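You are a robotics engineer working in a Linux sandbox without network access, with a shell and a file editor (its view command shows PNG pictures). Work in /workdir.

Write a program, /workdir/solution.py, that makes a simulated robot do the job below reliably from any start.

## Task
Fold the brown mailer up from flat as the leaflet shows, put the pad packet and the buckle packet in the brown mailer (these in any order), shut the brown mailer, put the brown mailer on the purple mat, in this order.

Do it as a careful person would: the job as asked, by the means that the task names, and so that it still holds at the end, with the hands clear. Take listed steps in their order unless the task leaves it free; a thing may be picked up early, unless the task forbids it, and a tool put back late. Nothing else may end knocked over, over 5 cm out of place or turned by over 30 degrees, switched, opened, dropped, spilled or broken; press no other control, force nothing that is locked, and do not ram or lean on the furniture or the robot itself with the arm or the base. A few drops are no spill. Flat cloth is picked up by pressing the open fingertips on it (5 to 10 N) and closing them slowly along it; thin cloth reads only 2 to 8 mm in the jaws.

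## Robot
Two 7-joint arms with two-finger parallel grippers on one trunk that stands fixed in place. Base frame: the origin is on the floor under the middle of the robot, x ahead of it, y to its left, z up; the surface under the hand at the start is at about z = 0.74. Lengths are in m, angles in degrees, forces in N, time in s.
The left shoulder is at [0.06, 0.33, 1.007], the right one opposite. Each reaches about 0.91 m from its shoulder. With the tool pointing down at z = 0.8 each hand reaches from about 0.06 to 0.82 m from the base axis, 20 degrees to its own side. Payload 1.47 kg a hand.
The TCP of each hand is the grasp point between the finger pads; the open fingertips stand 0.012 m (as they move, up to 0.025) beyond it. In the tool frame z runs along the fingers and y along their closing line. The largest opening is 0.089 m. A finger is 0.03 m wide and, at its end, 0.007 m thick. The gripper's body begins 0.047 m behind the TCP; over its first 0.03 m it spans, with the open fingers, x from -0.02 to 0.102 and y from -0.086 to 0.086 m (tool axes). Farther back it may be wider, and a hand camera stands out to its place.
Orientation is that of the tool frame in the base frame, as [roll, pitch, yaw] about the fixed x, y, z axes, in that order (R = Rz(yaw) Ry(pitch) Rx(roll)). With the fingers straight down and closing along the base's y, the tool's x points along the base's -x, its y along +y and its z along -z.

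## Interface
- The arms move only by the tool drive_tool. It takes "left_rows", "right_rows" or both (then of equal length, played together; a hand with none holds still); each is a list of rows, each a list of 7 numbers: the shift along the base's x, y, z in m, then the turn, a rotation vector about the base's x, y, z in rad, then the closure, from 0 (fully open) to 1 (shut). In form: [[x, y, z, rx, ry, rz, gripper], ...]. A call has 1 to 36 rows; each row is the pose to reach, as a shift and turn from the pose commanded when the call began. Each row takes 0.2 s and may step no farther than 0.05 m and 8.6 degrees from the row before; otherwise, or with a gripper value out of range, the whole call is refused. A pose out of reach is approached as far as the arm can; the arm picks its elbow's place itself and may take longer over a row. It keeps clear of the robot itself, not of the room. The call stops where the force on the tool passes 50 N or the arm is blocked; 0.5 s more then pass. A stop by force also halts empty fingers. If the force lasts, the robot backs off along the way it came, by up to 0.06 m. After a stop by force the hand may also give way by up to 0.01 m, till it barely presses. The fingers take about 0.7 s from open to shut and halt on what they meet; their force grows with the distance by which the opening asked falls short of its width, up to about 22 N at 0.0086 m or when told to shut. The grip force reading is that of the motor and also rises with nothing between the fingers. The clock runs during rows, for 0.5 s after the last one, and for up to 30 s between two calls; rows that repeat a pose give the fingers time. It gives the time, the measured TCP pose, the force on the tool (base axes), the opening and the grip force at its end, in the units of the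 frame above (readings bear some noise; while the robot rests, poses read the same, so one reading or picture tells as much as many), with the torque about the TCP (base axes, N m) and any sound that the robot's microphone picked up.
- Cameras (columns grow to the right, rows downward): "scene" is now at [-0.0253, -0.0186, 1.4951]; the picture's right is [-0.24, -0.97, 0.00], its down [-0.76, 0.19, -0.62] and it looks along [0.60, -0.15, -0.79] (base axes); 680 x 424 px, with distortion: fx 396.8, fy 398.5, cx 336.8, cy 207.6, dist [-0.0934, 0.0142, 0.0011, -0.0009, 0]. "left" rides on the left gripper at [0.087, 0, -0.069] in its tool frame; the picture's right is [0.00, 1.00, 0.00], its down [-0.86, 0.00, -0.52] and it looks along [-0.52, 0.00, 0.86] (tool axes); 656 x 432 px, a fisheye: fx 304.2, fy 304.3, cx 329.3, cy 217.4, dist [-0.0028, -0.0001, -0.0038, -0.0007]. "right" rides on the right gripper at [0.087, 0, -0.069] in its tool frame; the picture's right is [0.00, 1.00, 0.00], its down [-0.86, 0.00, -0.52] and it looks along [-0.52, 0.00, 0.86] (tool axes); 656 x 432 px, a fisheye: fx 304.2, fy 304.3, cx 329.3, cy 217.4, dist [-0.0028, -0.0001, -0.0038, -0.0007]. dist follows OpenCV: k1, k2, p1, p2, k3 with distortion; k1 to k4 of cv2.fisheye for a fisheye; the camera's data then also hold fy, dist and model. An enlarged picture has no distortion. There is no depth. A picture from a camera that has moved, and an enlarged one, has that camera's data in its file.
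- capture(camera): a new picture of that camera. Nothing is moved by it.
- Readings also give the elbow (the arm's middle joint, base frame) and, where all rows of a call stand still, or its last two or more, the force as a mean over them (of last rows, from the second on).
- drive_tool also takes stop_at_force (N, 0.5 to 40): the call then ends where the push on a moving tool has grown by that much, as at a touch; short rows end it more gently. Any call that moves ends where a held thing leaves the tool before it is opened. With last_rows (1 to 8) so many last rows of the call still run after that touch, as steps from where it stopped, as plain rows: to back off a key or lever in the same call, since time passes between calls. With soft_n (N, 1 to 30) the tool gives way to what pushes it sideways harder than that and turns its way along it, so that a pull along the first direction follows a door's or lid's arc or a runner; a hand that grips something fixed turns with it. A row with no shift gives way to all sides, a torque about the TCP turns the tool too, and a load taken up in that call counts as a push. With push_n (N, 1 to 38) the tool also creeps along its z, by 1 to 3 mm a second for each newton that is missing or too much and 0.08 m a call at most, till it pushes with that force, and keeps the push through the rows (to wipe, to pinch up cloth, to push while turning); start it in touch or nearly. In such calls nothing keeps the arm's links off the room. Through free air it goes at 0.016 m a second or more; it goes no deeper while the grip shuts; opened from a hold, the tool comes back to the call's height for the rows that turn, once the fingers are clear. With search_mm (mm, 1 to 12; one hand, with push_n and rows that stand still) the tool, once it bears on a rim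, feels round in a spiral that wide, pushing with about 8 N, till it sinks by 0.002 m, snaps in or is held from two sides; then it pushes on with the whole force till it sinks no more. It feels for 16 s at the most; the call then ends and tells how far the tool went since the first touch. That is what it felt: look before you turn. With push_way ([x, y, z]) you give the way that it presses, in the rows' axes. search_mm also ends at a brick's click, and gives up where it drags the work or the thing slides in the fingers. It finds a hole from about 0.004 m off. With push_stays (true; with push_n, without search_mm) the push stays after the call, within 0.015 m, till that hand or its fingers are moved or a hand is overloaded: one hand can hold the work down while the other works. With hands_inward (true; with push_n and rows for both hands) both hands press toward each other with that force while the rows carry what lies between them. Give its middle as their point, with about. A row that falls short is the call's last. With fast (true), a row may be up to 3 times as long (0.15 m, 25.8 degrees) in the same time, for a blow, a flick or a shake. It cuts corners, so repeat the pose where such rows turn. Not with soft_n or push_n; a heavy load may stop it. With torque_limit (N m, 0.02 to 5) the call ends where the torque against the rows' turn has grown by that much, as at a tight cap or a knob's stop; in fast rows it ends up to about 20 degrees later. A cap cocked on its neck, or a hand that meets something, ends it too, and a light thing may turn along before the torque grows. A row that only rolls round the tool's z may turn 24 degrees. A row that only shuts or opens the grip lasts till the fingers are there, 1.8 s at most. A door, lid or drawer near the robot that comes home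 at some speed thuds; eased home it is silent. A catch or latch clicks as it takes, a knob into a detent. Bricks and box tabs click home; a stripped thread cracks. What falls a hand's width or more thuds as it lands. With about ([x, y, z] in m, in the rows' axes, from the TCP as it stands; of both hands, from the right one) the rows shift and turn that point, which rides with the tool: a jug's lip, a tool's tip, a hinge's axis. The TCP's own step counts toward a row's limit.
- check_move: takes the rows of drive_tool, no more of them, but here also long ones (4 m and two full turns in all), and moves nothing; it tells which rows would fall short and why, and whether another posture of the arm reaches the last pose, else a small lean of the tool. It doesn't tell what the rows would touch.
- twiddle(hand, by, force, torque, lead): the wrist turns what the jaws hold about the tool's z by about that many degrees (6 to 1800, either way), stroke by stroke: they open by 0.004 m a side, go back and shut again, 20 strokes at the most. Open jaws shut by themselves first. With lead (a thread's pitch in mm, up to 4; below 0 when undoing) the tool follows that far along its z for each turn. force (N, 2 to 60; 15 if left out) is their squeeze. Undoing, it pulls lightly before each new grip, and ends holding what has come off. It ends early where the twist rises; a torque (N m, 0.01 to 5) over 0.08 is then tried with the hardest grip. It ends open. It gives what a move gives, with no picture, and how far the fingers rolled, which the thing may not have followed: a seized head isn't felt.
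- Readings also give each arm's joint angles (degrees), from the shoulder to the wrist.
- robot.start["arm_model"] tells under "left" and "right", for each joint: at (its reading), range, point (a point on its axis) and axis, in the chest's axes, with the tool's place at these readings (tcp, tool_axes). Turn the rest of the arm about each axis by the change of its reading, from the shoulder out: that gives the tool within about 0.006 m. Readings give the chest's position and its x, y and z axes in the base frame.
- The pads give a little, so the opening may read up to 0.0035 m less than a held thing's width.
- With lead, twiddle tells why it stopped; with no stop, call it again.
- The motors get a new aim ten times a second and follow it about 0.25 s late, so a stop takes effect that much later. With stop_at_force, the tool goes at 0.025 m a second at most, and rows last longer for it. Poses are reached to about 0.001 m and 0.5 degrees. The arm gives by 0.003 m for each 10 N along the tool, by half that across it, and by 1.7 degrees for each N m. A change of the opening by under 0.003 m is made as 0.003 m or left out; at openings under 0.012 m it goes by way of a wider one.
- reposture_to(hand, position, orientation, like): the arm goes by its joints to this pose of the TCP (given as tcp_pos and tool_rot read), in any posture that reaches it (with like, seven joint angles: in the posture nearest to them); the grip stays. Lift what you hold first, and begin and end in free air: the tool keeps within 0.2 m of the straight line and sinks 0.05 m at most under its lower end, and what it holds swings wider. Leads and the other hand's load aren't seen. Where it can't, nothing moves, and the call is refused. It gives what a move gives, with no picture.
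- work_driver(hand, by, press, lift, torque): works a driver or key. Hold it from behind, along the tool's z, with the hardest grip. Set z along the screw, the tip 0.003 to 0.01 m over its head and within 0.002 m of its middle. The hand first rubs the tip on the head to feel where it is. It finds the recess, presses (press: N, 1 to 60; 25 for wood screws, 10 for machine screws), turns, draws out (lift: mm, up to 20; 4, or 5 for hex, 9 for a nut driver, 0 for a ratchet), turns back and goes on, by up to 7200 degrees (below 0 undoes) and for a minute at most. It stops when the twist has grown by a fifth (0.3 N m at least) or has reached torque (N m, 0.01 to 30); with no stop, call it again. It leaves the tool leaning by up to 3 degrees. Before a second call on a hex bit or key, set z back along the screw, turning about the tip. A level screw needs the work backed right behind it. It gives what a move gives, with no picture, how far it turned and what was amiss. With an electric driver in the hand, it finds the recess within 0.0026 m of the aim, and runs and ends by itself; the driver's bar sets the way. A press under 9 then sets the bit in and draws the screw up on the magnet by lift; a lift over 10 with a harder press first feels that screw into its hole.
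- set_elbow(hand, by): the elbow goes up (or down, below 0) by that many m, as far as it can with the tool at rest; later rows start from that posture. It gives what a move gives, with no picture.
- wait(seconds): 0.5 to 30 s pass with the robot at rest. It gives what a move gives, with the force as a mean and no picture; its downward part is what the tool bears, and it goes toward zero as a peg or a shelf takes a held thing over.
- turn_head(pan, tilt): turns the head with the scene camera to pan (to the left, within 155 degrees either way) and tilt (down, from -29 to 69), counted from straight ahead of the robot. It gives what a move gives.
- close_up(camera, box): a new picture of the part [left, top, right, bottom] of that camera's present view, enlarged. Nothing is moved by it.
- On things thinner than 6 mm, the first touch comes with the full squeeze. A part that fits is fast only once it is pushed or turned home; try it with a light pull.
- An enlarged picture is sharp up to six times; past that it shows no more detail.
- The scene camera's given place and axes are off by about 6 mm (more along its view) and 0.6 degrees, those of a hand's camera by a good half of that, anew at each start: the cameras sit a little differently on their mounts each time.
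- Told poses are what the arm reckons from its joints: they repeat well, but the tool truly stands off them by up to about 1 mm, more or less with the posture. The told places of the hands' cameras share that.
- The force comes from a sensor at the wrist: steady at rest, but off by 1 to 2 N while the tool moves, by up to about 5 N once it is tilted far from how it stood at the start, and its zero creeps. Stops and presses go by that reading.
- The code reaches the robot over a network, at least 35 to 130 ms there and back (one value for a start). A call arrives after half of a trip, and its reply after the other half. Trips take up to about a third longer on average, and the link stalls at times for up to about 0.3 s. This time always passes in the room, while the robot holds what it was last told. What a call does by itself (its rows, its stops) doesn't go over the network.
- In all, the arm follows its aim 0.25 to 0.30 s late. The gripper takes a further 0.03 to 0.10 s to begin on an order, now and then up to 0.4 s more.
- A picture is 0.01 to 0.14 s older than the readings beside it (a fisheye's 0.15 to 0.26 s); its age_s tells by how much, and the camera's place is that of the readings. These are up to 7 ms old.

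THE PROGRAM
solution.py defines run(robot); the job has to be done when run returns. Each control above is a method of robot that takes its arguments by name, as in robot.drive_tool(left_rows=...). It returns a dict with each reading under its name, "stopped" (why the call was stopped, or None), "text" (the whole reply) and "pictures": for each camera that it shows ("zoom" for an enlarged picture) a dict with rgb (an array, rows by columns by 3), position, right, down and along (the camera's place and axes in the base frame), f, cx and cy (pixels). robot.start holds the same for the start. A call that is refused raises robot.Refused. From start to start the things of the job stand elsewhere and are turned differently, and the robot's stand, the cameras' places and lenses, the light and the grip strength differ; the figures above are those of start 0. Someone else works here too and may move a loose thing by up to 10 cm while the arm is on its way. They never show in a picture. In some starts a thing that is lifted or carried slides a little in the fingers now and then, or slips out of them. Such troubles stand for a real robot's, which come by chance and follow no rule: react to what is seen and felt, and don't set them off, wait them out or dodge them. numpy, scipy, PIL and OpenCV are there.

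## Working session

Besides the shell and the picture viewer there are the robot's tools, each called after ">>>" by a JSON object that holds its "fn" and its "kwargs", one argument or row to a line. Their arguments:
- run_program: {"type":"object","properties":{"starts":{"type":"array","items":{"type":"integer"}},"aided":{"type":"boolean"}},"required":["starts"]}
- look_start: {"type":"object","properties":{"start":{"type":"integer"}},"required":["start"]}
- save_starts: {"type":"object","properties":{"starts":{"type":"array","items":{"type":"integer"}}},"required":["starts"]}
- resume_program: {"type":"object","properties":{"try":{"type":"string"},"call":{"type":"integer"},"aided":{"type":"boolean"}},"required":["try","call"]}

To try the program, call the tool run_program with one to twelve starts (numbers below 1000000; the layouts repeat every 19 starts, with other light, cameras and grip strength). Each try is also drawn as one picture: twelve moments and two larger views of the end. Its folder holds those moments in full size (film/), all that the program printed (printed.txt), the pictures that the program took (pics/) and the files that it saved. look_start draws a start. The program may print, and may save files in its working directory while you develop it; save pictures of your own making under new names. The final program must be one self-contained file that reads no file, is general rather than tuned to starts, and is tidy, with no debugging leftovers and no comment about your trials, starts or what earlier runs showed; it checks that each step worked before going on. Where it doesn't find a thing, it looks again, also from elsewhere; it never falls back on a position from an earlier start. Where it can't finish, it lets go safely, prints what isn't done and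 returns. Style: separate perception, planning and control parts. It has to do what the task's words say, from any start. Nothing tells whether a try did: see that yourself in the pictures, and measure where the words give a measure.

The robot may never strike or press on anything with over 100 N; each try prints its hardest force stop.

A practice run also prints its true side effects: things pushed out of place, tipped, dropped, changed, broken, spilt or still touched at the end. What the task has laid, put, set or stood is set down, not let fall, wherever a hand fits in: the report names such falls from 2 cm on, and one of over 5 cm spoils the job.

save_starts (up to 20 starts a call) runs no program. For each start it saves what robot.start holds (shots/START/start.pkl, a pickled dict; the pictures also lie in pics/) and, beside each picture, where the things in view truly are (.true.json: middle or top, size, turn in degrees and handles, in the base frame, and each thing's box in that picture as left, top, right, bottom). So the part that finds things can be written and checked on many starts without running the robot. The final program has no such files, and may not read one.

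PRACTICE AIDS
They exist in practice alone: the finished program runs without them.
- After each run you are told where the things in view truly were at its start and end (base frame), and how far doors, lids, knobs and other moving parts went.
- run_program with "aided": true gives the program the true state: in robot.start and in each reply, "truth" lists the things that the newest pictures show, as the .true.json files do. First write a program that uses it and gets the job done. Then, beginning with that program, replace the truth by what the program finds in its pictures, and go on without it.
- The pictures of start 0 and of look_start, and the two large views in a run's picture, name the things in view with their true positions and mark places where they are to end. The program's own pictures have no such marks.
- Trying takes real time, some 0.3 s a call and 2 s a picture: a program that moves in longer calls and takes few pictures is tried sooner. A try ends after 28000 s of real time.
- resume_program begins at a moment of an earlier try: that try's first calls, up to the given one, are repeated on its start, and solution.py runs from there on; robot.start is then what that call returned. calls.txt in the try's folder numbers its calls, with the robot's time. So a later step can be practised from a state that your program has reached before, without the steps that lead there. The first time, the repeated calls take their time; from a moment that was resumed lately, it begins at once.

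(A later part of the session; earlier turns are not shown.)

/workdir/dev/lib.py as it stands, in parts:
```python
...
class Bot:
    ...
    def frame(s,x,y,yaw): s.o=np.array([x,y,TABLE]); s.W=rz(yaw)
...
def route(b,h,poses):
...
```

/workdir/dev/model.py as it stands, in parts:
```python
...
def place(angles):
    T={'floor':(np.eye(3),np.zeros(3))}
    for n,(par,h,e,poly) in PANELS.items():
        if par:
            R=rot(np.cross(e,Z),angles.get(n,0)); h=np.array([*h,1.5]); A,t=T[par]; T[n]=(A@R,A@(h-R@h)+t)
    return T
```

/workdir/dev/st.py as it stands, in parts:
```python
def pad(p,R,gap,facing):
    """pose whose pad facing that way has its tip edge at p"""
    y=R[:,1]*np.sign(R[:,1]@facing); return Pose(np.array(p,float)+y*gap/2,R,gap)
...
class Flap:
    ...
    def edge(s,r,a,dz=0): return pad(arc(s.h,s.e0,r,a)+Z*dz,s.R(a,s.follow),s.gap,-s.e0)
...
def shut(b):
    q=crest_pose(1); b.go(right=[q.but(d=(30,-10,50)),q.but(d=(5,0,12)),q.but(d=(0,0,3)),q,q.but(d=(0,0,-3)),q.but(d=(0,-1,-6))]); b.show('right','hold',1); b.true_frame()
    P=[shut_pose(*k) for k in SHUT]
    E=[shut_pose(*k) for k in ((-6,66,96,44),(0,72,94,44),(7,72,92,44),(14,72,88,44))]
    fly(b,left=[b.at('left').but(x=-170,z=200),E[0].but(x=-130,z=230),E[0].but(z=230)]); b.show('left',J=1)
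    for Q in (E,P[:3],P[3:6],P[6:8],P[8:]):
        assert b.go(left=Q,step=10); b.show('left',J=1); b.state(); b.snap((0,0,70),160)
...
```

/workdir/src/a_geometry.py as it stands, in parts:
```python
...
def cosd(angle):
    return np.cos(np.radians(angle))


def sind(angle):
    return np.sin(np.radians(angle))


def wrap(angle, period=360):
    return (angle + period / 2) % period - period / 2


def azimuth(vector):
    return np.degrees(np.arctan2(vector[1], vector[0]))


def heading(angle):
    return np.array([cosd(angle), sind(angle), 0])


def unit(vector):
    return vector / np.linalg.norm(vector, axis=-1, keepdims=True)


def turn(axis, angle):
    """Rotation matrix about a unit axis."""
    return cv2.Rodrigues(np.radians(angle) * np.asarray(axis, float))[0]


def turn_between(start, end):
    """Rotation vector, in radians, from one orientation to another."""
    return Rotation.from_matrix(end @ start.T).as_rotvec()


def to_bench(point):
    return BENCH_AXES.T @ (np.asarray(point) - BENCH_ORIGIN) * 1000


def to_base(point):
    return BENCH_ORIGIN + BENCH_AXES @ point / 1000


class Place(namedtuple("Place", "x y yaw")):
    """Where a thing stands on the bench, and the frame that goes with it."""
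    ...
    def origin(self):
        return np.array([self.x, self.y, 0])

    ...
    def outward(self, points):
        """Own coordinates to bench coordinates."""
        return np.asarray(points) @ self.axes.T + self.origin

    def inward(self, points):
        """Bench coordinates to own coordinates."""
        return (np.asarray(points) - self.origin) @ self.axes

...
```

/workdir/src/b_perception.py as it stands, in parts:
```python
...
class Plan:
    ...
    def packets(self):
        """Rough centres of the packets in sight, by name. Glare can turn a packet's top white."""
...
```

```bash
cd /workdir/src; cat > c_planning.py <<'E'
# ================================================================================================
# Planning
# ================================================================================================

FULL_GAP = 88.9
SHOULDER = {side: np.array([330.0 * side, 60, 267]) for side in HAND}
MIRROR = np.diag([-1.0, 1, 1])


class Pose(namedtuple("Pose", "tip axes gap")):
    """A hand: the point between its fingertips, its tool axes and the opening of its jaws."""

    def __new__(cls, tip, axes, gap=0):
        return super().__new__(cls, np.array(tip, float), axes, float(gap))

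    def but(self, x=None, y=None, z=None, gap=None):
        tip = [old if new is None else new for old, new in zip(self.tip, (x, y, z))]
        return Pose(tip, self.axes, self.gap if gap is None else gap)

    def moved(self, x=0, y=0, z=0):
        return Pose(self.tip + (x, y, z), self.axes, self.gap)

    def toward(self, other, share):
        rotation = Rotation.from_rotvec(share * turn_between(self.axes, other.axes)).as_matrix()
        return Pose(self.tip + share * (other.tip - self.tip), rotation @ self.axes,
                    self.gap + share * (other.gap - self.gap))

    def angle_to(self, other):
        return np.degrees(np.linalg.norm(turn_between(self.axes, other.axes)))

    def on(self, side):
        """This pose of the right hand, as it is for the hand of the given side."""
        if side == RIGHT:
            return self
        return Pose(MIRROR @ self.tip, MIRROR @ self.axes * (1, -1, 1), self.gap)

    def out_of(self, place):
        return Pose(place.outward(self.tip), place.axes @ self.axes, self.gap)

    def into(self, place):
        return Pose(place.inward(self.tip), place.axes.T @ self.axes, self.gap)


def on_side(side, path):
    return [pose.on(side) for pose in path]


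def aim(camera, toward=0, lean=0):
    """Tool axes with the fingers down, the camera at one azimuth and a lean toward another."""
    return turn(heading(toward + 90), lean) @ turn(Z, camera) @ np.diag([1.0, -1, -1])


def bearing(side, point):
    return azimuth(point - SHOULDER[side])


def elbow_out(side, pose):
    """Joint angles like those of an upright hand at this bench pose, with the elbow outward."""
    roll = side * wrap(bearing(side, pose.tip) - azimuth(pose.axes[:, 0]))
    return -50, 25, 80, 125, -25, 55, min(roll + 20, 160)


TUCK_POSTURE = (-112, -18, 110, 121, 80, 83, 53)
WING_POSTURE = (-120, -35, 115, 125, 90, 95, -138)
LEANING_POSTURE = (-35, 25, 62, 143, -55, 30, -100)
ASIDE = Pose((250, 440, 170), aim(-120))
OUT_OF_VIEW = Pose((430, 350, 250), aim(-150))
CALIBRATION_POSES = (Pose((140, 0, 120), aim(-115)), Pose((140, 125, 120), aim(65)))


def finger_reach(axes, way, gap=0):
    """How far the fingertips stand out from the point between them, along a way."""
    x, y, z = axes.T @ way
    return 12 * abs(x) + (6 + gap / 2) * abs(y) + 3 * np.hypot(x, z) - 3 * z


def pad_at(point, axes, gap, facing):
    """The pose in which the pad that faces the given way has its lower edge at a point."""
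    closing = axes[:, 1] * np.sign(axes[:, 1] @ facing)
    return Pose(np.asarray(point) + closing * gap / 2, axes, gap)


def pads_at(first, second, camera):
    """The pose in which the lower edges of the two pads are at two points."""
    apart = np.subtract(second, first)
    y = unit(apart)
    x = unit(heading(camera) - y * (heading(camera) @ y))
    y = y * -np.sign(np.cross(x, y)[2])
    return Pose(first + apart / 2, np.stack([x, y, np.cross(x, y)], 1), np.linalg.norm(apart))


class Flap(namedtuple("Flap", "hinge flat folding")):
    """A panel that runs from `hinge` along `flat` when unfolded and turns toward `folding`."""

    def along(self, angle):
        return self.flat * cosd(angle) + self.folding * sind(angle)

    def point(self, radius, angle, behind=HALF_CARD):
        return self.hinge + radius * self.along(angle) - behind * self.along(angle + 90)

    def pushed(self, axes, radius, angle):
        """Shut fingers against the panel's outer face."""
        behind = HALF_CARD + finger_reach(axes, self.along(angle + 90))
        return Pose(self.point(radius, angle, behind), axes)


class Peel:
    """Lifting a flap off the table by the friction of one pad on the flap's free edge.

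    `push` is the force on the edge. A small lift to `trial` lets the pad bite, and one to `crack`
    breaks the fresh crease, while the pad moves in by `give` to follow a flap that bends.
    """

    GAP, LEAN = 60, 7

    def __init__(self, hinge, outward, length, camera, push, trial, crack, give):
        self.flap = Flap(np.array([*hinge, HALF_CARD]), outward, Z)
        self.length, self.camera = length, camera
        self.push, self.trial, self.crack, self.give = push, trial, crack, give

    def axes(self, angle):
        x = turn(np.cross(self.flap.flat, Z), angle) @ heading(self.camera)
        z = -self.flap.along(90 - self.LEAN)
        z = unit(z - x * (x @ z))
        return np.stack([x, np.cross(z, x), z], 1)

    def at(self, inset, angle):
        """The pad `inset` inside the flap's edge, with the flap at an angle."""
        point = self.flap.point(self.length - inset, angle)
        return pad_at(point, self.axes(angle), self.GAP, -self.flap.flat)

    def on_table(self, inset):
        return self.at(inset, 0).moved(z=-1.5)

    def under(self, angle, overlap, inset):
        """The flap's edge resting `overlap` up the pad."""
        pose = self.at(0, angle)
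        return pose.moved(*(overlap * pose.axes[:, 2] - inset * self.flap.flat))

    def hover(self, height=100):
        return self.at(-5, 0).moved(z=height)

    def meet(self, inset):
        return [self.hover(2)] + [self.on_table(v) for v in (-5, -5, 0, inset, inset)]

    def bite(self, inset):
        shares = (0.15, 0.3, 0.45, 0.6, 0.8, 1, 1, 1, 1, 1, 1, 0.7, 0.5, 0.3)
        return ([self.on_table(inset)] * 2 + [self.at(inset, self.trial * s) for s in shares]
                + [self.at(inset / 2, self.trial * 0.15), self.at(-3, self.trial * 0.1)]
                + [self.on_table(v) for v in (-3, 0, inset, inset)])

    def lower(self, inset):
        shares = ((1, 1), (1, 1), (0.9, 0.8), (0.8, 0.6), (0.6, 0.45), (0.3, 0.3), (0, 0.25))
        return ([self.at(inset * a, self.crack * b) for a, b in shares]
                + [self.at(-5, self.crack * 0.2)])

    def raise_to(self, end):
        return [self.under(3.5, 6, -6)] + [self.under(a, 6 + max(0, a - 32) / 5, 3 * cosd(a))
                                           for a in np.linspace(4, end, 22)]


# --- Moving the blank ---------------------------------------------------------------------------

def work_place(mat, free_depth):
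    """Where the mailer is folded: squarely before the robot, clear of mat and leaflet."""
    return Place(min(0, mat.x - MAT_SIZE[0] / 2 - 235), min(475, free_depth - 282), 0)


def drag_route(start, goal, mat, free_depth, table_front):
    """The places by way of which the blank gets to the goal. It turns where there is room."""
    if abs(wrap(start.yaw)) < 15:
        return [goal]
    y = min(max(goal.y + BLANK_CENTRE[1], table_front + 180), free_depth - BLANK_RADIUS - 20)
    pivot = np.array([min(goal.x, mat.x - MAT_SIZE[0] / 2 - BLANK_RADIUS - 20), y, 0])
    return [Place(*(pivot - turn(Z, yaw) @ BLANK_CENTRE)[:2], yaw)
            for yaw in (start.yaw, 0)] + [goal]


def drag_stroke(start, goal):
    """Paths for two fingertips that press on the blank and slide it toward the goal.

    The card slips under them as it does on the table, so they go farther than it has to.
    """
    angle = 1.45 * np.clip(wrap(goal.yaw - start.yaw), -50, 50)
    angle += np.clip(angle, -2.5, 2.5)
    centre = start.outward(BLANK_CENTRE)
    shift = goal.outward(BLANK_CENTRE) - centre
    distance = np.linalg.norm(shift) + 1e-6
    shift *= (1.45 * min(distance, 100) + min(distance, 3)) / distance
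    middle = start.outward((0, 10, 0)) - centre - 0.15 * shift
    paths = {}
    for side in HAND:
        axes = Pose((0, 0, 0), aim(-135, -45, 22)).on(side).axes
        height = 2 * HALF_CARD + finger_reach(axes, -Z) - 4
        arm = middle + 70 * side * heading(-angle / 2)
        slide = [Pose(centre + s * shift + turn(Z, s * angle) @ arm + height * Z, axes)
                 for s in np.linspace(0, 1, 3 + int(max(abs(angle) / 8, distance / 12)))]
        paths[side] = ([slide[0].moved(z=30), slide[0].moved(z=8), slide[0]] + slide
                       + [slide[-1], slide[-1].moved(z=8), slide[-1].moved(z=30)])
    return paths


def clearance(points, route):
    """How far points are from all that the blank may sweep along a route."""
    centres = [place.outward(BLANK_CENTRE) for place in route]
    swept = np.concatenate([np.linspace(a, b, 12) for a, b in zip(centres, centres[1:] or centres)])
    return np.linalg.norm(points[..., None, :2] - swept[:, :2], axis=-1).min(-1) - BLANK_RADIUS


# --- Folding the tray ---------------------------------------------------------------------------

FRONT_HOLD = Pose((12, 24, 3), aim(-23, 157, 52), 30)
BACK_HOLD = Pose((-10, -8, 3), aim(-80, 180, 35))
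FLAP_HOLD = Pose((-170, 0, 3), aim(0, 180, 40), 70)
FLOOR_HOLD = Pose((-45, -3, 3), aim(-70, 200, 28))
FRONT_PEEL = Peel((29, -51.5), -Y, 57, camera=0, push=10, trial=12, crack=40, give=0)
BACK_PEEL = Peel((95, 51.5), Y, 145.1, camera=-19.5, push=5.5, trial=15, crack=40, give=3)
SIDE_PEEL = {side: Peel((88.2 * side, -27), side * X, 119.3, camera=-90, push=4, trial=14,
                        crack=44, give=4) for side in HAND}
ROLL_SHAPES = {"flat": (0, 0, 0), "cracked": (10, 7, 1), "sagging": (45, 8, 3),
               "raised": (90, 18, 10), "sprung": (51, 46, 63), "rolled": (90, 72, 108),
               "seated": (90, 93, 86)}


def roll_folds(side, shape):
    return {f"{HAND[side]} {name}": angle
            for name, angle in zip(("wall", "crest", "liner"), ROLL_SHAPES[shape])}


def wall(way, x):
    """The front (-1) or back (+1) wall, at one point of its crease."""
    return Flap(np.array([x, 51.5 * way, HALF_CARD]), way * Y, Z)


def front_crease():
    """Paths that overbend the front wall, so that it springs back upright, and that leave it."""
    peel = FRONT_PEEL
    bend = ([peel.at(-5, 2)] + [peel.under(a, 6 + a / 30, 6 * cosd(a)) for a in range(8, 90, 8)]
            + [peel.at(10, a) for a in range(100, 165, 8)])
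    leave = [peel.at(10, a) for a in (145, 125, 105, 85, 75)] + [peel.at(10, 75).moved(60, 0, 70)]
    return [[pose.moved(x=35) for pose in path] for path in (bend, leave)]


def back_release():
    peel = BACK_PEEL
    return ([peel.under(a, 18, 0) for a in range(85, 30, -10)]
            + [peel.under(35, 18, -20), peel.under(35, -50, -20)])


def back_crease(start, end=178):
    """Paths that lift the back wall by the lid's wing, overbend it and leave it."""
    def by_wing(angle, radius=132, x=98):
        return wall(1, x).pushed(aim(0, 0, 15), radius, angle)

    def by_wall(angle, radius=48, x=10):
        return wall(1, x).pushed(aim(0, 90, 12), radius, angle)

    crossing = [by_wall(126, 110, 50), by_wall(128, 50)]
    bend = ([by_wing(start, 190), by_wing(start - 6, 160)]
            + [by_wing(a) for a in np.linspace(start + 9, 125, 9)] + crossing
            + [by_wall(a) for a in np.linspace(136, end, 12)])
    leave = crossing[::-1] + [by_wing(a) for a in range(120, 79, -10)] + [by_wing(76, 160, 190)]
    return bend, leave


def ear_crease(side, way):
    """Paths to the front (-1) or back (+1) ear of a side, to overbend it and to leave it."""
    ear = Flap(np.array([84.9, 51.5 * way, 20]), X, -way * Y)
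    towards, leans = ((5, -38), (46, 40)) if way > 0 else ((-35, -15), (35, 35))

    def pushing(angle):
        axes = aim(-104 - 4 * way, *(np.interp(angle, (0, 90), v) for v in (towards, leans)))
        return ear.pushed(axes, np.interp(angle, (0, 80, 120, 170), (38, 30, 28, 36)), angle)

    behind = pushing(-55).but(x=104, y=113 * way)
    if way > 0:
        come = [behind.but(175, -20, 110), behind.but(x=175, z=60), behind.but(x=150), behind]
    else:
        come = [behind.but(z=85), behind]
    bend = [pushing(a) for a in np.linspace(-35, 168, 12)]
    leave = [pushing(a) for a in (140, 110, 85, 70)] + [pushing(65).moved(60, -8 - 7 * way, 65)]
    return [on_side(side, path) for path in (come, bend, leave)]


def roll_over(side):
    """Bend the raised side flap over the ears and take its free half between the fingers."""
    def outer(x, z, gap, lean=0):
        return pad_at((x, -20, z), aim(-90, 0, lean), gap, -X)

    def inner(x, z, gap, lean=0):
        return pad_at((x, -20, z), aim(-90, 0, lean), gap, X)

    over = [outer(60, 97, 40, 4), outer(52, 88, 32), outer(48, 76, 32), outer(47, 64, 32)]
    over += [outer(47, 52, gap) for gap in (32, 14, 0, 0)] + [inner(44, 56, 0)]
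    straddle = [inner(43, 60, gap, -np.interp(gap, (0, 38, 68, 78), (2, 6, 6, 3)))
                for gap in (0, 3, *range(8, 75, 6), 78)] + [inner(44, 54, 78)]
    return on_side(side, over + straddle + [inner(46, 48, gap, 2) for gap in (76, 69, 62, 56, 51)])


def roll_gather(side):
    """Bring a side that has sprung open back up between the fingers."""
    pads = ((125, 115, 167, 83), (118, 76, 160, 42), (108, 72, 150, 39), (98, 69, 140, 37),
            (88, 68, 130, 38), (77, 68, 120, 40), (66, 67, 110, 42), (56, 65, 100, 44),
            (48, 60, 93, 46), (46, 54, 92, 46))
    return on_side(side, [pads_at((a, -20, b), (c, -20, d), -90) for a, b, c, d in pads])


def roll_home(side):
    """Sweep the liner down against the outer wall, ending with both pinched."""
    path = [pad_at((46, -20, 48), aim(-90, 0, 2), 46, X)]
    for angle, radius, outer in ((115, 42, 90), (125, 44, 90), (135, 46, 91), (145, 46, 92),
                                 (153, 45, 92), (160, 43, 92), (166, 41, 92), (171, 39, 92),
                                 (176, 37, 91)):
        x, z = 81.5 - radius * sind(angle), 60 + radius * cosd(angle)
        path.append(pad_at((x, -20, z), aim(-90), outer - x, X))
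    return on_side(side, path + [WALL_PINCH.but(gap=gap) for gap in (8, 0, 0, 0)])


WALL_PINCH = Pose((84.9, -20, 24), aim(-90))
WALL_GRIP = Pose((84.9, -18, 26), aim(-90, -90, 22))
CREST_PRESS = Pose((81, -20, 75), aim(-90))

# --- Handling the packets -----------------------------------------------------------------------

GRASP_LEAN = 13
PACKET_BERTH = {"pad": (-26, 4), "buckle": (31, 4)}


class Grasp(namedtuple("Grasp", "camera lean width")):
    """A way to hold a packet: the camera's azimuth, the lean toward it, the width in the jaws."""

    def pose(self, x, y, floor=0):
        axes = aim(self.camera, self.camera, self.lean)
        return Pose((x, y, floor + finger_reach(axes, -Z) + 2.5), axes)

    def strain(self, x, y):
        """Below 1 where the left arm's length and wrist allow this grasp at a spot."""
        tip, axes, _ = self.pose(x, y)
        back = SHOULDER[LEFT] - tip + 300 * Z
        wrist = tip - 272 * axes[:, 2] + 76 * unit(back - axes[:, 2] * (back @ axes[:, 2]))
        return max(np.linalg.norm(wrist - SHOULDER[LEFT]) / 615,
                   abs(wrap(self.camera - bearing(LEFT, tip))) / 145)


def choose_grasp(name, place):
    """The grasp with which a packet can go into the tray, or else one that reaches it."""
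    length, width, _ = PACKET_SIZE[name]
    options = [Grasp(place.yaw + swing, lean, size)
               for size, swings in ((width, (0, 180)), (length, (90, 270)))
               for lean in (GRASP_LEAN, -10, -25, -38)
               for swing in sorted(swings, key=lambda s: abs(wrap(place.yaw + s - 40)))]
    return min(options, key=lambda grasp: max(grasp.strain(place.x, place.y), 1))


def parking_spot(packet, others, route, table_corners):
    """The nearest spot in easy reach of the left hand that is clear of blank and packets."""
    low, high = table_corners + [[55], [-55]]
    x, y = np.mgrid[low[0]:high[0]:10, low[1]:high[1]:10]
    spots = np.stack([x.ravel(), y.ravel(), np.zeros(x.size)], 1)
    reach = np.linalg.norm((spots - SHOULDER[LEFT])[:, :2], axis=1)
    lack = np.maximum(55 - clearance(spots, route), 0) + np.maximum(abs(reach - 500) - 110, 0)
    for other in others:
        lack += np.maximum(120 - np.linalg.norm(spots - other, axis=1), 0)
    return spots[np.argmin(50 * lack + np.linalg.norm(spots - packet, axis=1))]


def into_tray(name, start, grasp):
    """Path, in the mailer's frame, that takes a held packet from `start` to over its berth."""
    x, y = PACKET_BERTH[name]
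    camera = wrap(grasp.camera - 90) + 90
    gate = np.array([-190, -10, start.tip[2]])
    path = []
    for share in np.linspace(0, 1, 7)[1:]:
        swung = camera + share * (-70 - camera)
        path.append(Pose(start.tip + share * (gate - start.tip) + 0 * Z,
                         aim(swung, swung, grasp.lean)))
    berth = grasp._replace(camera=-90).pose(x, y, 2 * HALF_CARD)
    berth = Pose(berth.tip + 2.5 * Z, turn(Y, -7 * np.sign(x)) @ berth.axes)
    return path + [berth.but(x=-140, z=85), berth.but(z=85)], berth


# --- Shutting and carrying ----------------------------------------------------------------------

LID = Flap(np.array([-40, 51.5, 58.3]), Z, -Y)
LID_LENGTH = 99.8
CREST_HOLD = pad_at((86.5, 0, 60), aim(-90, 0, 35), 20, X)


def tuck_crease():
    """Paths that pinch the tuck flap from the right, overbend it and leave it."""
    def holding(angle, gap=2):
        fold = turn(X, angle)
        return Pose((0, 51.5, 158.1) + fold @ (55, 0, 27),
                    fold @ aim(0, 0, np.interp(angle, (0, 110), (60, 84))), gap)

    come = [holding(0, 30).moved(90, 0, 50)] + [holding(0, gap) for gap in (30, 12, 2, 2, 2)]
    leave = [holding(a) for a in (115, 100, 85, 75)] + [holding(75, 24)] * 2
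    return come, [holding(a) for a in range(8, 129, 8)], leave + [leave[-1].moved(x=120)]


def wing_crease(side):
    """Paths to a wing of the upright lid, to overbend it and to leave it."""
    wing = Flap(np.array([77, 51.5, 112]), X, -Y)

    def pushing(angle):
        toward = np.interp(angle, (0, 140), (15, -42))
        radius = np.interp(angle, (45, 105), (42, 38))
        return wing.pushed(aim(toward + 175, toward, 68), radius, angle)

    behind = pushing(-15)
    come = [behind.but(185, 20, 130), behind.but(x=165), behind]
    leave = [pushing(a) for a in (140, 115, 90, 70)] + [pushing(70).moved(75, -15, 20)]
    return [on_side(side, p) for p in (come, [pushing(a) for a in range(0, 166, 15)], leave)]


def lid_shutting():
    """Paths on which one finger pulls the lid down while the other steers the tuck flap in."""
    def steering(lid, tuck, on_lid, on_tuck):
        flap = Flap(LID.point(LID_LENGTH, lid, 0), Z, -Y)
        return pads_at(LID.point(on_lid, lid), flap.point(on_tuck, lid + tuck), 0)

    def pressing(lid, on_lid, y, z):
        return pads_at(LID.point(on_lid, lid), (LID.hinge[0], y, z), 0)

    steer = [steering(*row) for row in (
        (-6, 66, 96, 44), (0, 72, 94, 44), (7, 72, 92, 44), (14, 72, 88, 44), (20, 72, 84, 44),
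        (28, 74, 76, 42), (35, 78, 68, 40), (40, 88, 62, 38), (44, 98, 58, 36), (48, 108, 56, 35),
        (52, 114, 55, 34), (56, 116, 55, 33), (60, 114, 55, 31), (64, 110, 55, 28),
        (67, 106, 55, 25))]
    press = [pressing(*row) for row in (
        (70, 56, -49, 73), (75, 57, -54, 73), (81, 58, -56, 70), (86, 59, -56, 67),
        (90, 60, -56, 64), (93, 60, -56, 63), (95, 60, -56, 62.5))]
    return [steer[0].but(-170, 0, 200), steer[0].but(x=-130, z=220), steer[0].but(z=220)], steer, press


def clamp(squeeze, lean, lift=0):
    """Both hands against the shut mailer's ends. The left one leans back to reach farther."""
    poses = {}
    for side, axes, gap in ((LEFT, aim(-60, -150, lean), 0), (RIGHT, aim(180, 0, 20), 56)):
        end = Flap(np.array([88.2 * side, 0, HALF_CARD]), Z, -side * X)
        poses[side] = end.pushed(axes, 34, 0).moved(-side * squeeze, 0, lift).but(gap=gap)
    return poses


def carrying_lean(place):
    return np.interp(np.linalg.norm((place.origin - SHOULDER[LEFT])[:2]), (530, 930), (20, 55))


def spot_on_mat(mat):
    """The mat's middle, or a little short of it where the left arm would be at full stretch."""
    away = (mat.origin - SHOULDER[LEFT])[:2]
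    short = np.clip(np.linalg.norm(away) - 940, 0, 18)
    return Place(*(mat.origin[:2] - short * unit(away * (0.6, 1))), mat.yaw)


E
cat > d_control.py <<'E'
# ================================================================================================
# Control
# ================================================================================================

class Hitch(Exception):
    """A step went wrong in a way that a new try may mend."""


class GiveUp(Exception):
    """The job cannot be finished."""


def fingertip_length(gap):
    """From the TCP to the fingertips, which reach farther as the jaws shut."""
    return np.sqrt(55.0 ** 2 - (gap / 2 - 9) ** 2) - 29.9


def tcp_of(pose):
    """A bench pose as the robot takes it: the TCP's position and axes in the base frame."""
    return to_base(pose.tip - fingertip_length(pose.gap) * pose.axes[:, 2]), BENCH_AXES @ pose.axes


class Arms:
    """Moves both hands through poses given in `frame`."""

    def __init__(self, robot):
        self.robot, self.reading, self.frame = robot, robot.start, BENCH
        self.aims = {side: self._measured(side, self.gap(side)) for side in HAND}
        self.zero = {side: np.zeros(3) for side in HAND}

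    def _measured(self, side, gap):
        angles = self.reading[f"{HAND[side]}_tool_rot"]
        axes = BENCH_AXES.T @ Rotation.from_euler("xyz", angles, degrees=True).as_matrix()
        tcp = to_bench(self.reading[f"{HAND[side]}_tcp_pos"])
        return Pose(tcp + fingertip_length(gap) * axes[:, 2], axes, gap)

    def gap(self, side):
        return 1000 * self.reading[f"{HAND[side]}_finger_gap"]

    def aimed(self, side):
        return self.aims[side].into(self.frame)

    def relaxed(self, side):
        """The pose at which the hand would stand as it does but press on nothing."""
        return self._measured(side, self.aims[side].gap).into(self.frame)

    def force(self, side):
        push = np.array(self.reading[f"{HAND[side]}_ft_force"]) - self.zero[side]
        return push @ BENCH_AXES @ self.frame.axes

    def tare(self, side):
        self.zero[side] = np.array(self.reading[f"{HAND[side]}_ft_force"])

    def heard(self, sound):
        return re.search(f"heard.*{sound}", self.reading["text"]) is not None

    def wait(self, seconds):
        self.reading = self.robot.wait(seconds=seconds)

    def follow(self, side, path, **manner):
        return self.move({side: path}, **manner)

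    def move(self, paths, step=35, swing=8, holding=False, **options):
        """Play paths, by side, together. Tells whether a touch (stop_at_force) ended them."""
        rows = self._rows(paths, step, swing)
        while rows:
            count = 1
            while count < min(len(rows), 36) and all(
                    self.aims[side].angle_to(pose) < 170 for side, pose in rows[count].items()):
                count += 1
            self.reading = self.robot.drive_tool(**options, **{
                f"{HAND[side]}_rows": [self._row(side, row[side]) for row in rows[:count]]
                for side in paths})
            why = self.reading["stopped"]
            if not why and "out of reach" not in self.reading["text"]:
                self.aims.update(rows[count - 1])
                rows = rows[count:]
                continue
            at_row = re.search(r"row (\d+)", why or "")
            done = min(int(at_row.group(1)), count) if at_row else count
            self._resume_from(rows[:done])
            if not why:
                if max(np.linalg.norm(self.aims[s].tip - rows[done - 1][s].tip) for s in paths) > 12:
                    raise Hitch("a pose is out of reach")
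                rows = rows[done:]
            elif "left the tool" in why:
                if holding:
                    raise Hitch("the load slipped from the fingers")
                rows = rows[done - 1:]
            elif "stop_at_force" in options:
                return True
            else:
                raise Hitch(why)
        return False

    def _rows(self, paths, step, swing):
        """The paths as bench poses, with as many in between as the steps' limits call for."""
        rows, last = [], {side: self.aims[side] for side in paths}
        for index in range(max(map(len, paths.values()))):
            goal = {side: path[min(index, len(path) - 1)].out_of(self.frame)
                    for side, path in paths.items()}
            count = int(np.ceil(max(
                max(np.linalg.norm(pose.tip - last[side].tip) / step, 1,
                    pose.angle_to(last[side]) / swing, abs(pose.gap - last[side].gap) / 25)
                for side, pose in goal.items()) - 1e-6))
            rows += [{side: last[side].toward(goal[side], (k + 1) / count) for side in paths}
                     for k in range(count)]
            last = goal
        return rows

    def _row(self, side, pose):
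        (start, start_axes), (end, end_axes) = tcp_of(self.aims[side]), tcp_of(pose)
        closure = np.clip(1 - pose.gap / FULL_GAP, 0, 1)
        return np.r_[end - start, turn_between(start_axes, end_axes), closure].tolist()

    def _resume_from(self, rows):
        """After a call that fell short, take over the pose that the robot now holds."""
        for side, pose in rows[-1].items():
            measured = self._measured(side, pose.gap)
            if "row's line" in self.reading["text"]:
                line = [self.aims[side]] + [row[side] for row in rows]
                measured = min((a.toward(b, s) for a, b in zip(line, line[1:])
                                for s in np.linspace(0, 1, 21)),
                               key=lambda p: np.linalg.norm(p.tip - measured.tip))
            self.aims[side] = measured

    def repose(self, side, pose, posture=None, frame=None):
        """Go through free air by the joints, into a known posture. The jaws stay as they are."""
        pose = pose.out_of(frame or self.frame).but(gap=self.aims[side].gap)
        position, axes = tcp_of(pose)
        try:
            self.reading = self.robot.reposture_to(
                hand=HAND[side], position=position.tolist(),
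                orientation=Rotation.from_matrix(axes).as_euler("xyz", degrees=True).tolist(),
                like=[float(angle) for angle in posture or elbow_out(side, pose)])
        except self.robot.Refused as refusal:
            raise Hitch(str(refusal)) from refusal
        self.aims[side] = self._measured(side, pose.gap) if self.reading["stopped"] else pose
        if self.reading["stopped"]:
            raise Hitch(self.reading["stopped"])

    def stand_aside(self, *sides, pose=ASIDE):
        for side in sides:
            goal = pose.on(side)
            if np.linalg.norm(self.aims[side].tip - goal.tip) > 1:
                self.repose(side, goal, frame=BENCH)

    def press(self, side, pose, force):
        """Come down on a point from above and bear on it, without pushing it sideways."""
        touching = pose.moved(z=finger_reach(pose.axes, -Z, pose.gap))
        self.tare(side)
        self.follow(side, [touching.moved(z=z) for z in (25, 6, 1, -3)])
        for _ in range(3):
            felt = self.force(side)
            deeper = np.clip((force - felt[2]) / 2.2, -3, 5)
            if abs(deeper) < 1 and np.linalg.norm(felt[:2]) < 2:
                break
            yielding = felt[:2] / 2 * (1 + deeper / max(felt[2] / 2.2, 2))
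            self.follow(side, [self.aimed(side).moved(*yielding, -deeper)] * 2)

    def lift(self, side, height):
        eased = self.aimed(side).but(*self.relaxed(side).tip)
        self.follow(side, [eased, eased.moved(z=4), eased.but(z=max(height, eased.tip[2] + 4))])

    def crack(self, side, peel):
        """Break a flat flap's crease. Raises a Hitch where the pad loses the edge."""
        self.follow(side, [peel.hover(50), peel.hover(8)])
        self.tare(side)
        inset = 0.9 * peel.push
        self.follow(side, peel.meet(inset), step=8)
        inset += np.clip((peel.push + 1 - self.force(side) @ peel.flap.flat) / 1.5, -2, 4)
        self.follow(side, peel.bite(inset))
        for quarter in range(4):
            self.follow(side, [peel.at(inset + peel.give * s / 4, peel.crack * (quarter + s) / 4)
                               for s in (0.25, 0.5, 0.75, 1)])
            push = self.force(side) @ peel.flap.along(peel.crack * (quarter + 1) / 4)
            if push < 1:
                self.lift(side, 100)
                raise Hitch("the pad lost the flap's edge")
            inset += peel.give / 4 + np.clip((peel.push - push) / 2, -1.5, 2.5)
        self.follow(side, peel.lower(inset), step=10)

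    def crease(self, side, bend, leave, seconds):
        """Overbend a panel and hold it there, so that the card takes a set."""
        self.follow(side, bend)
        self.wait(seconds)
        self.follow(side, leave)


E
```

```text
(no output)
```

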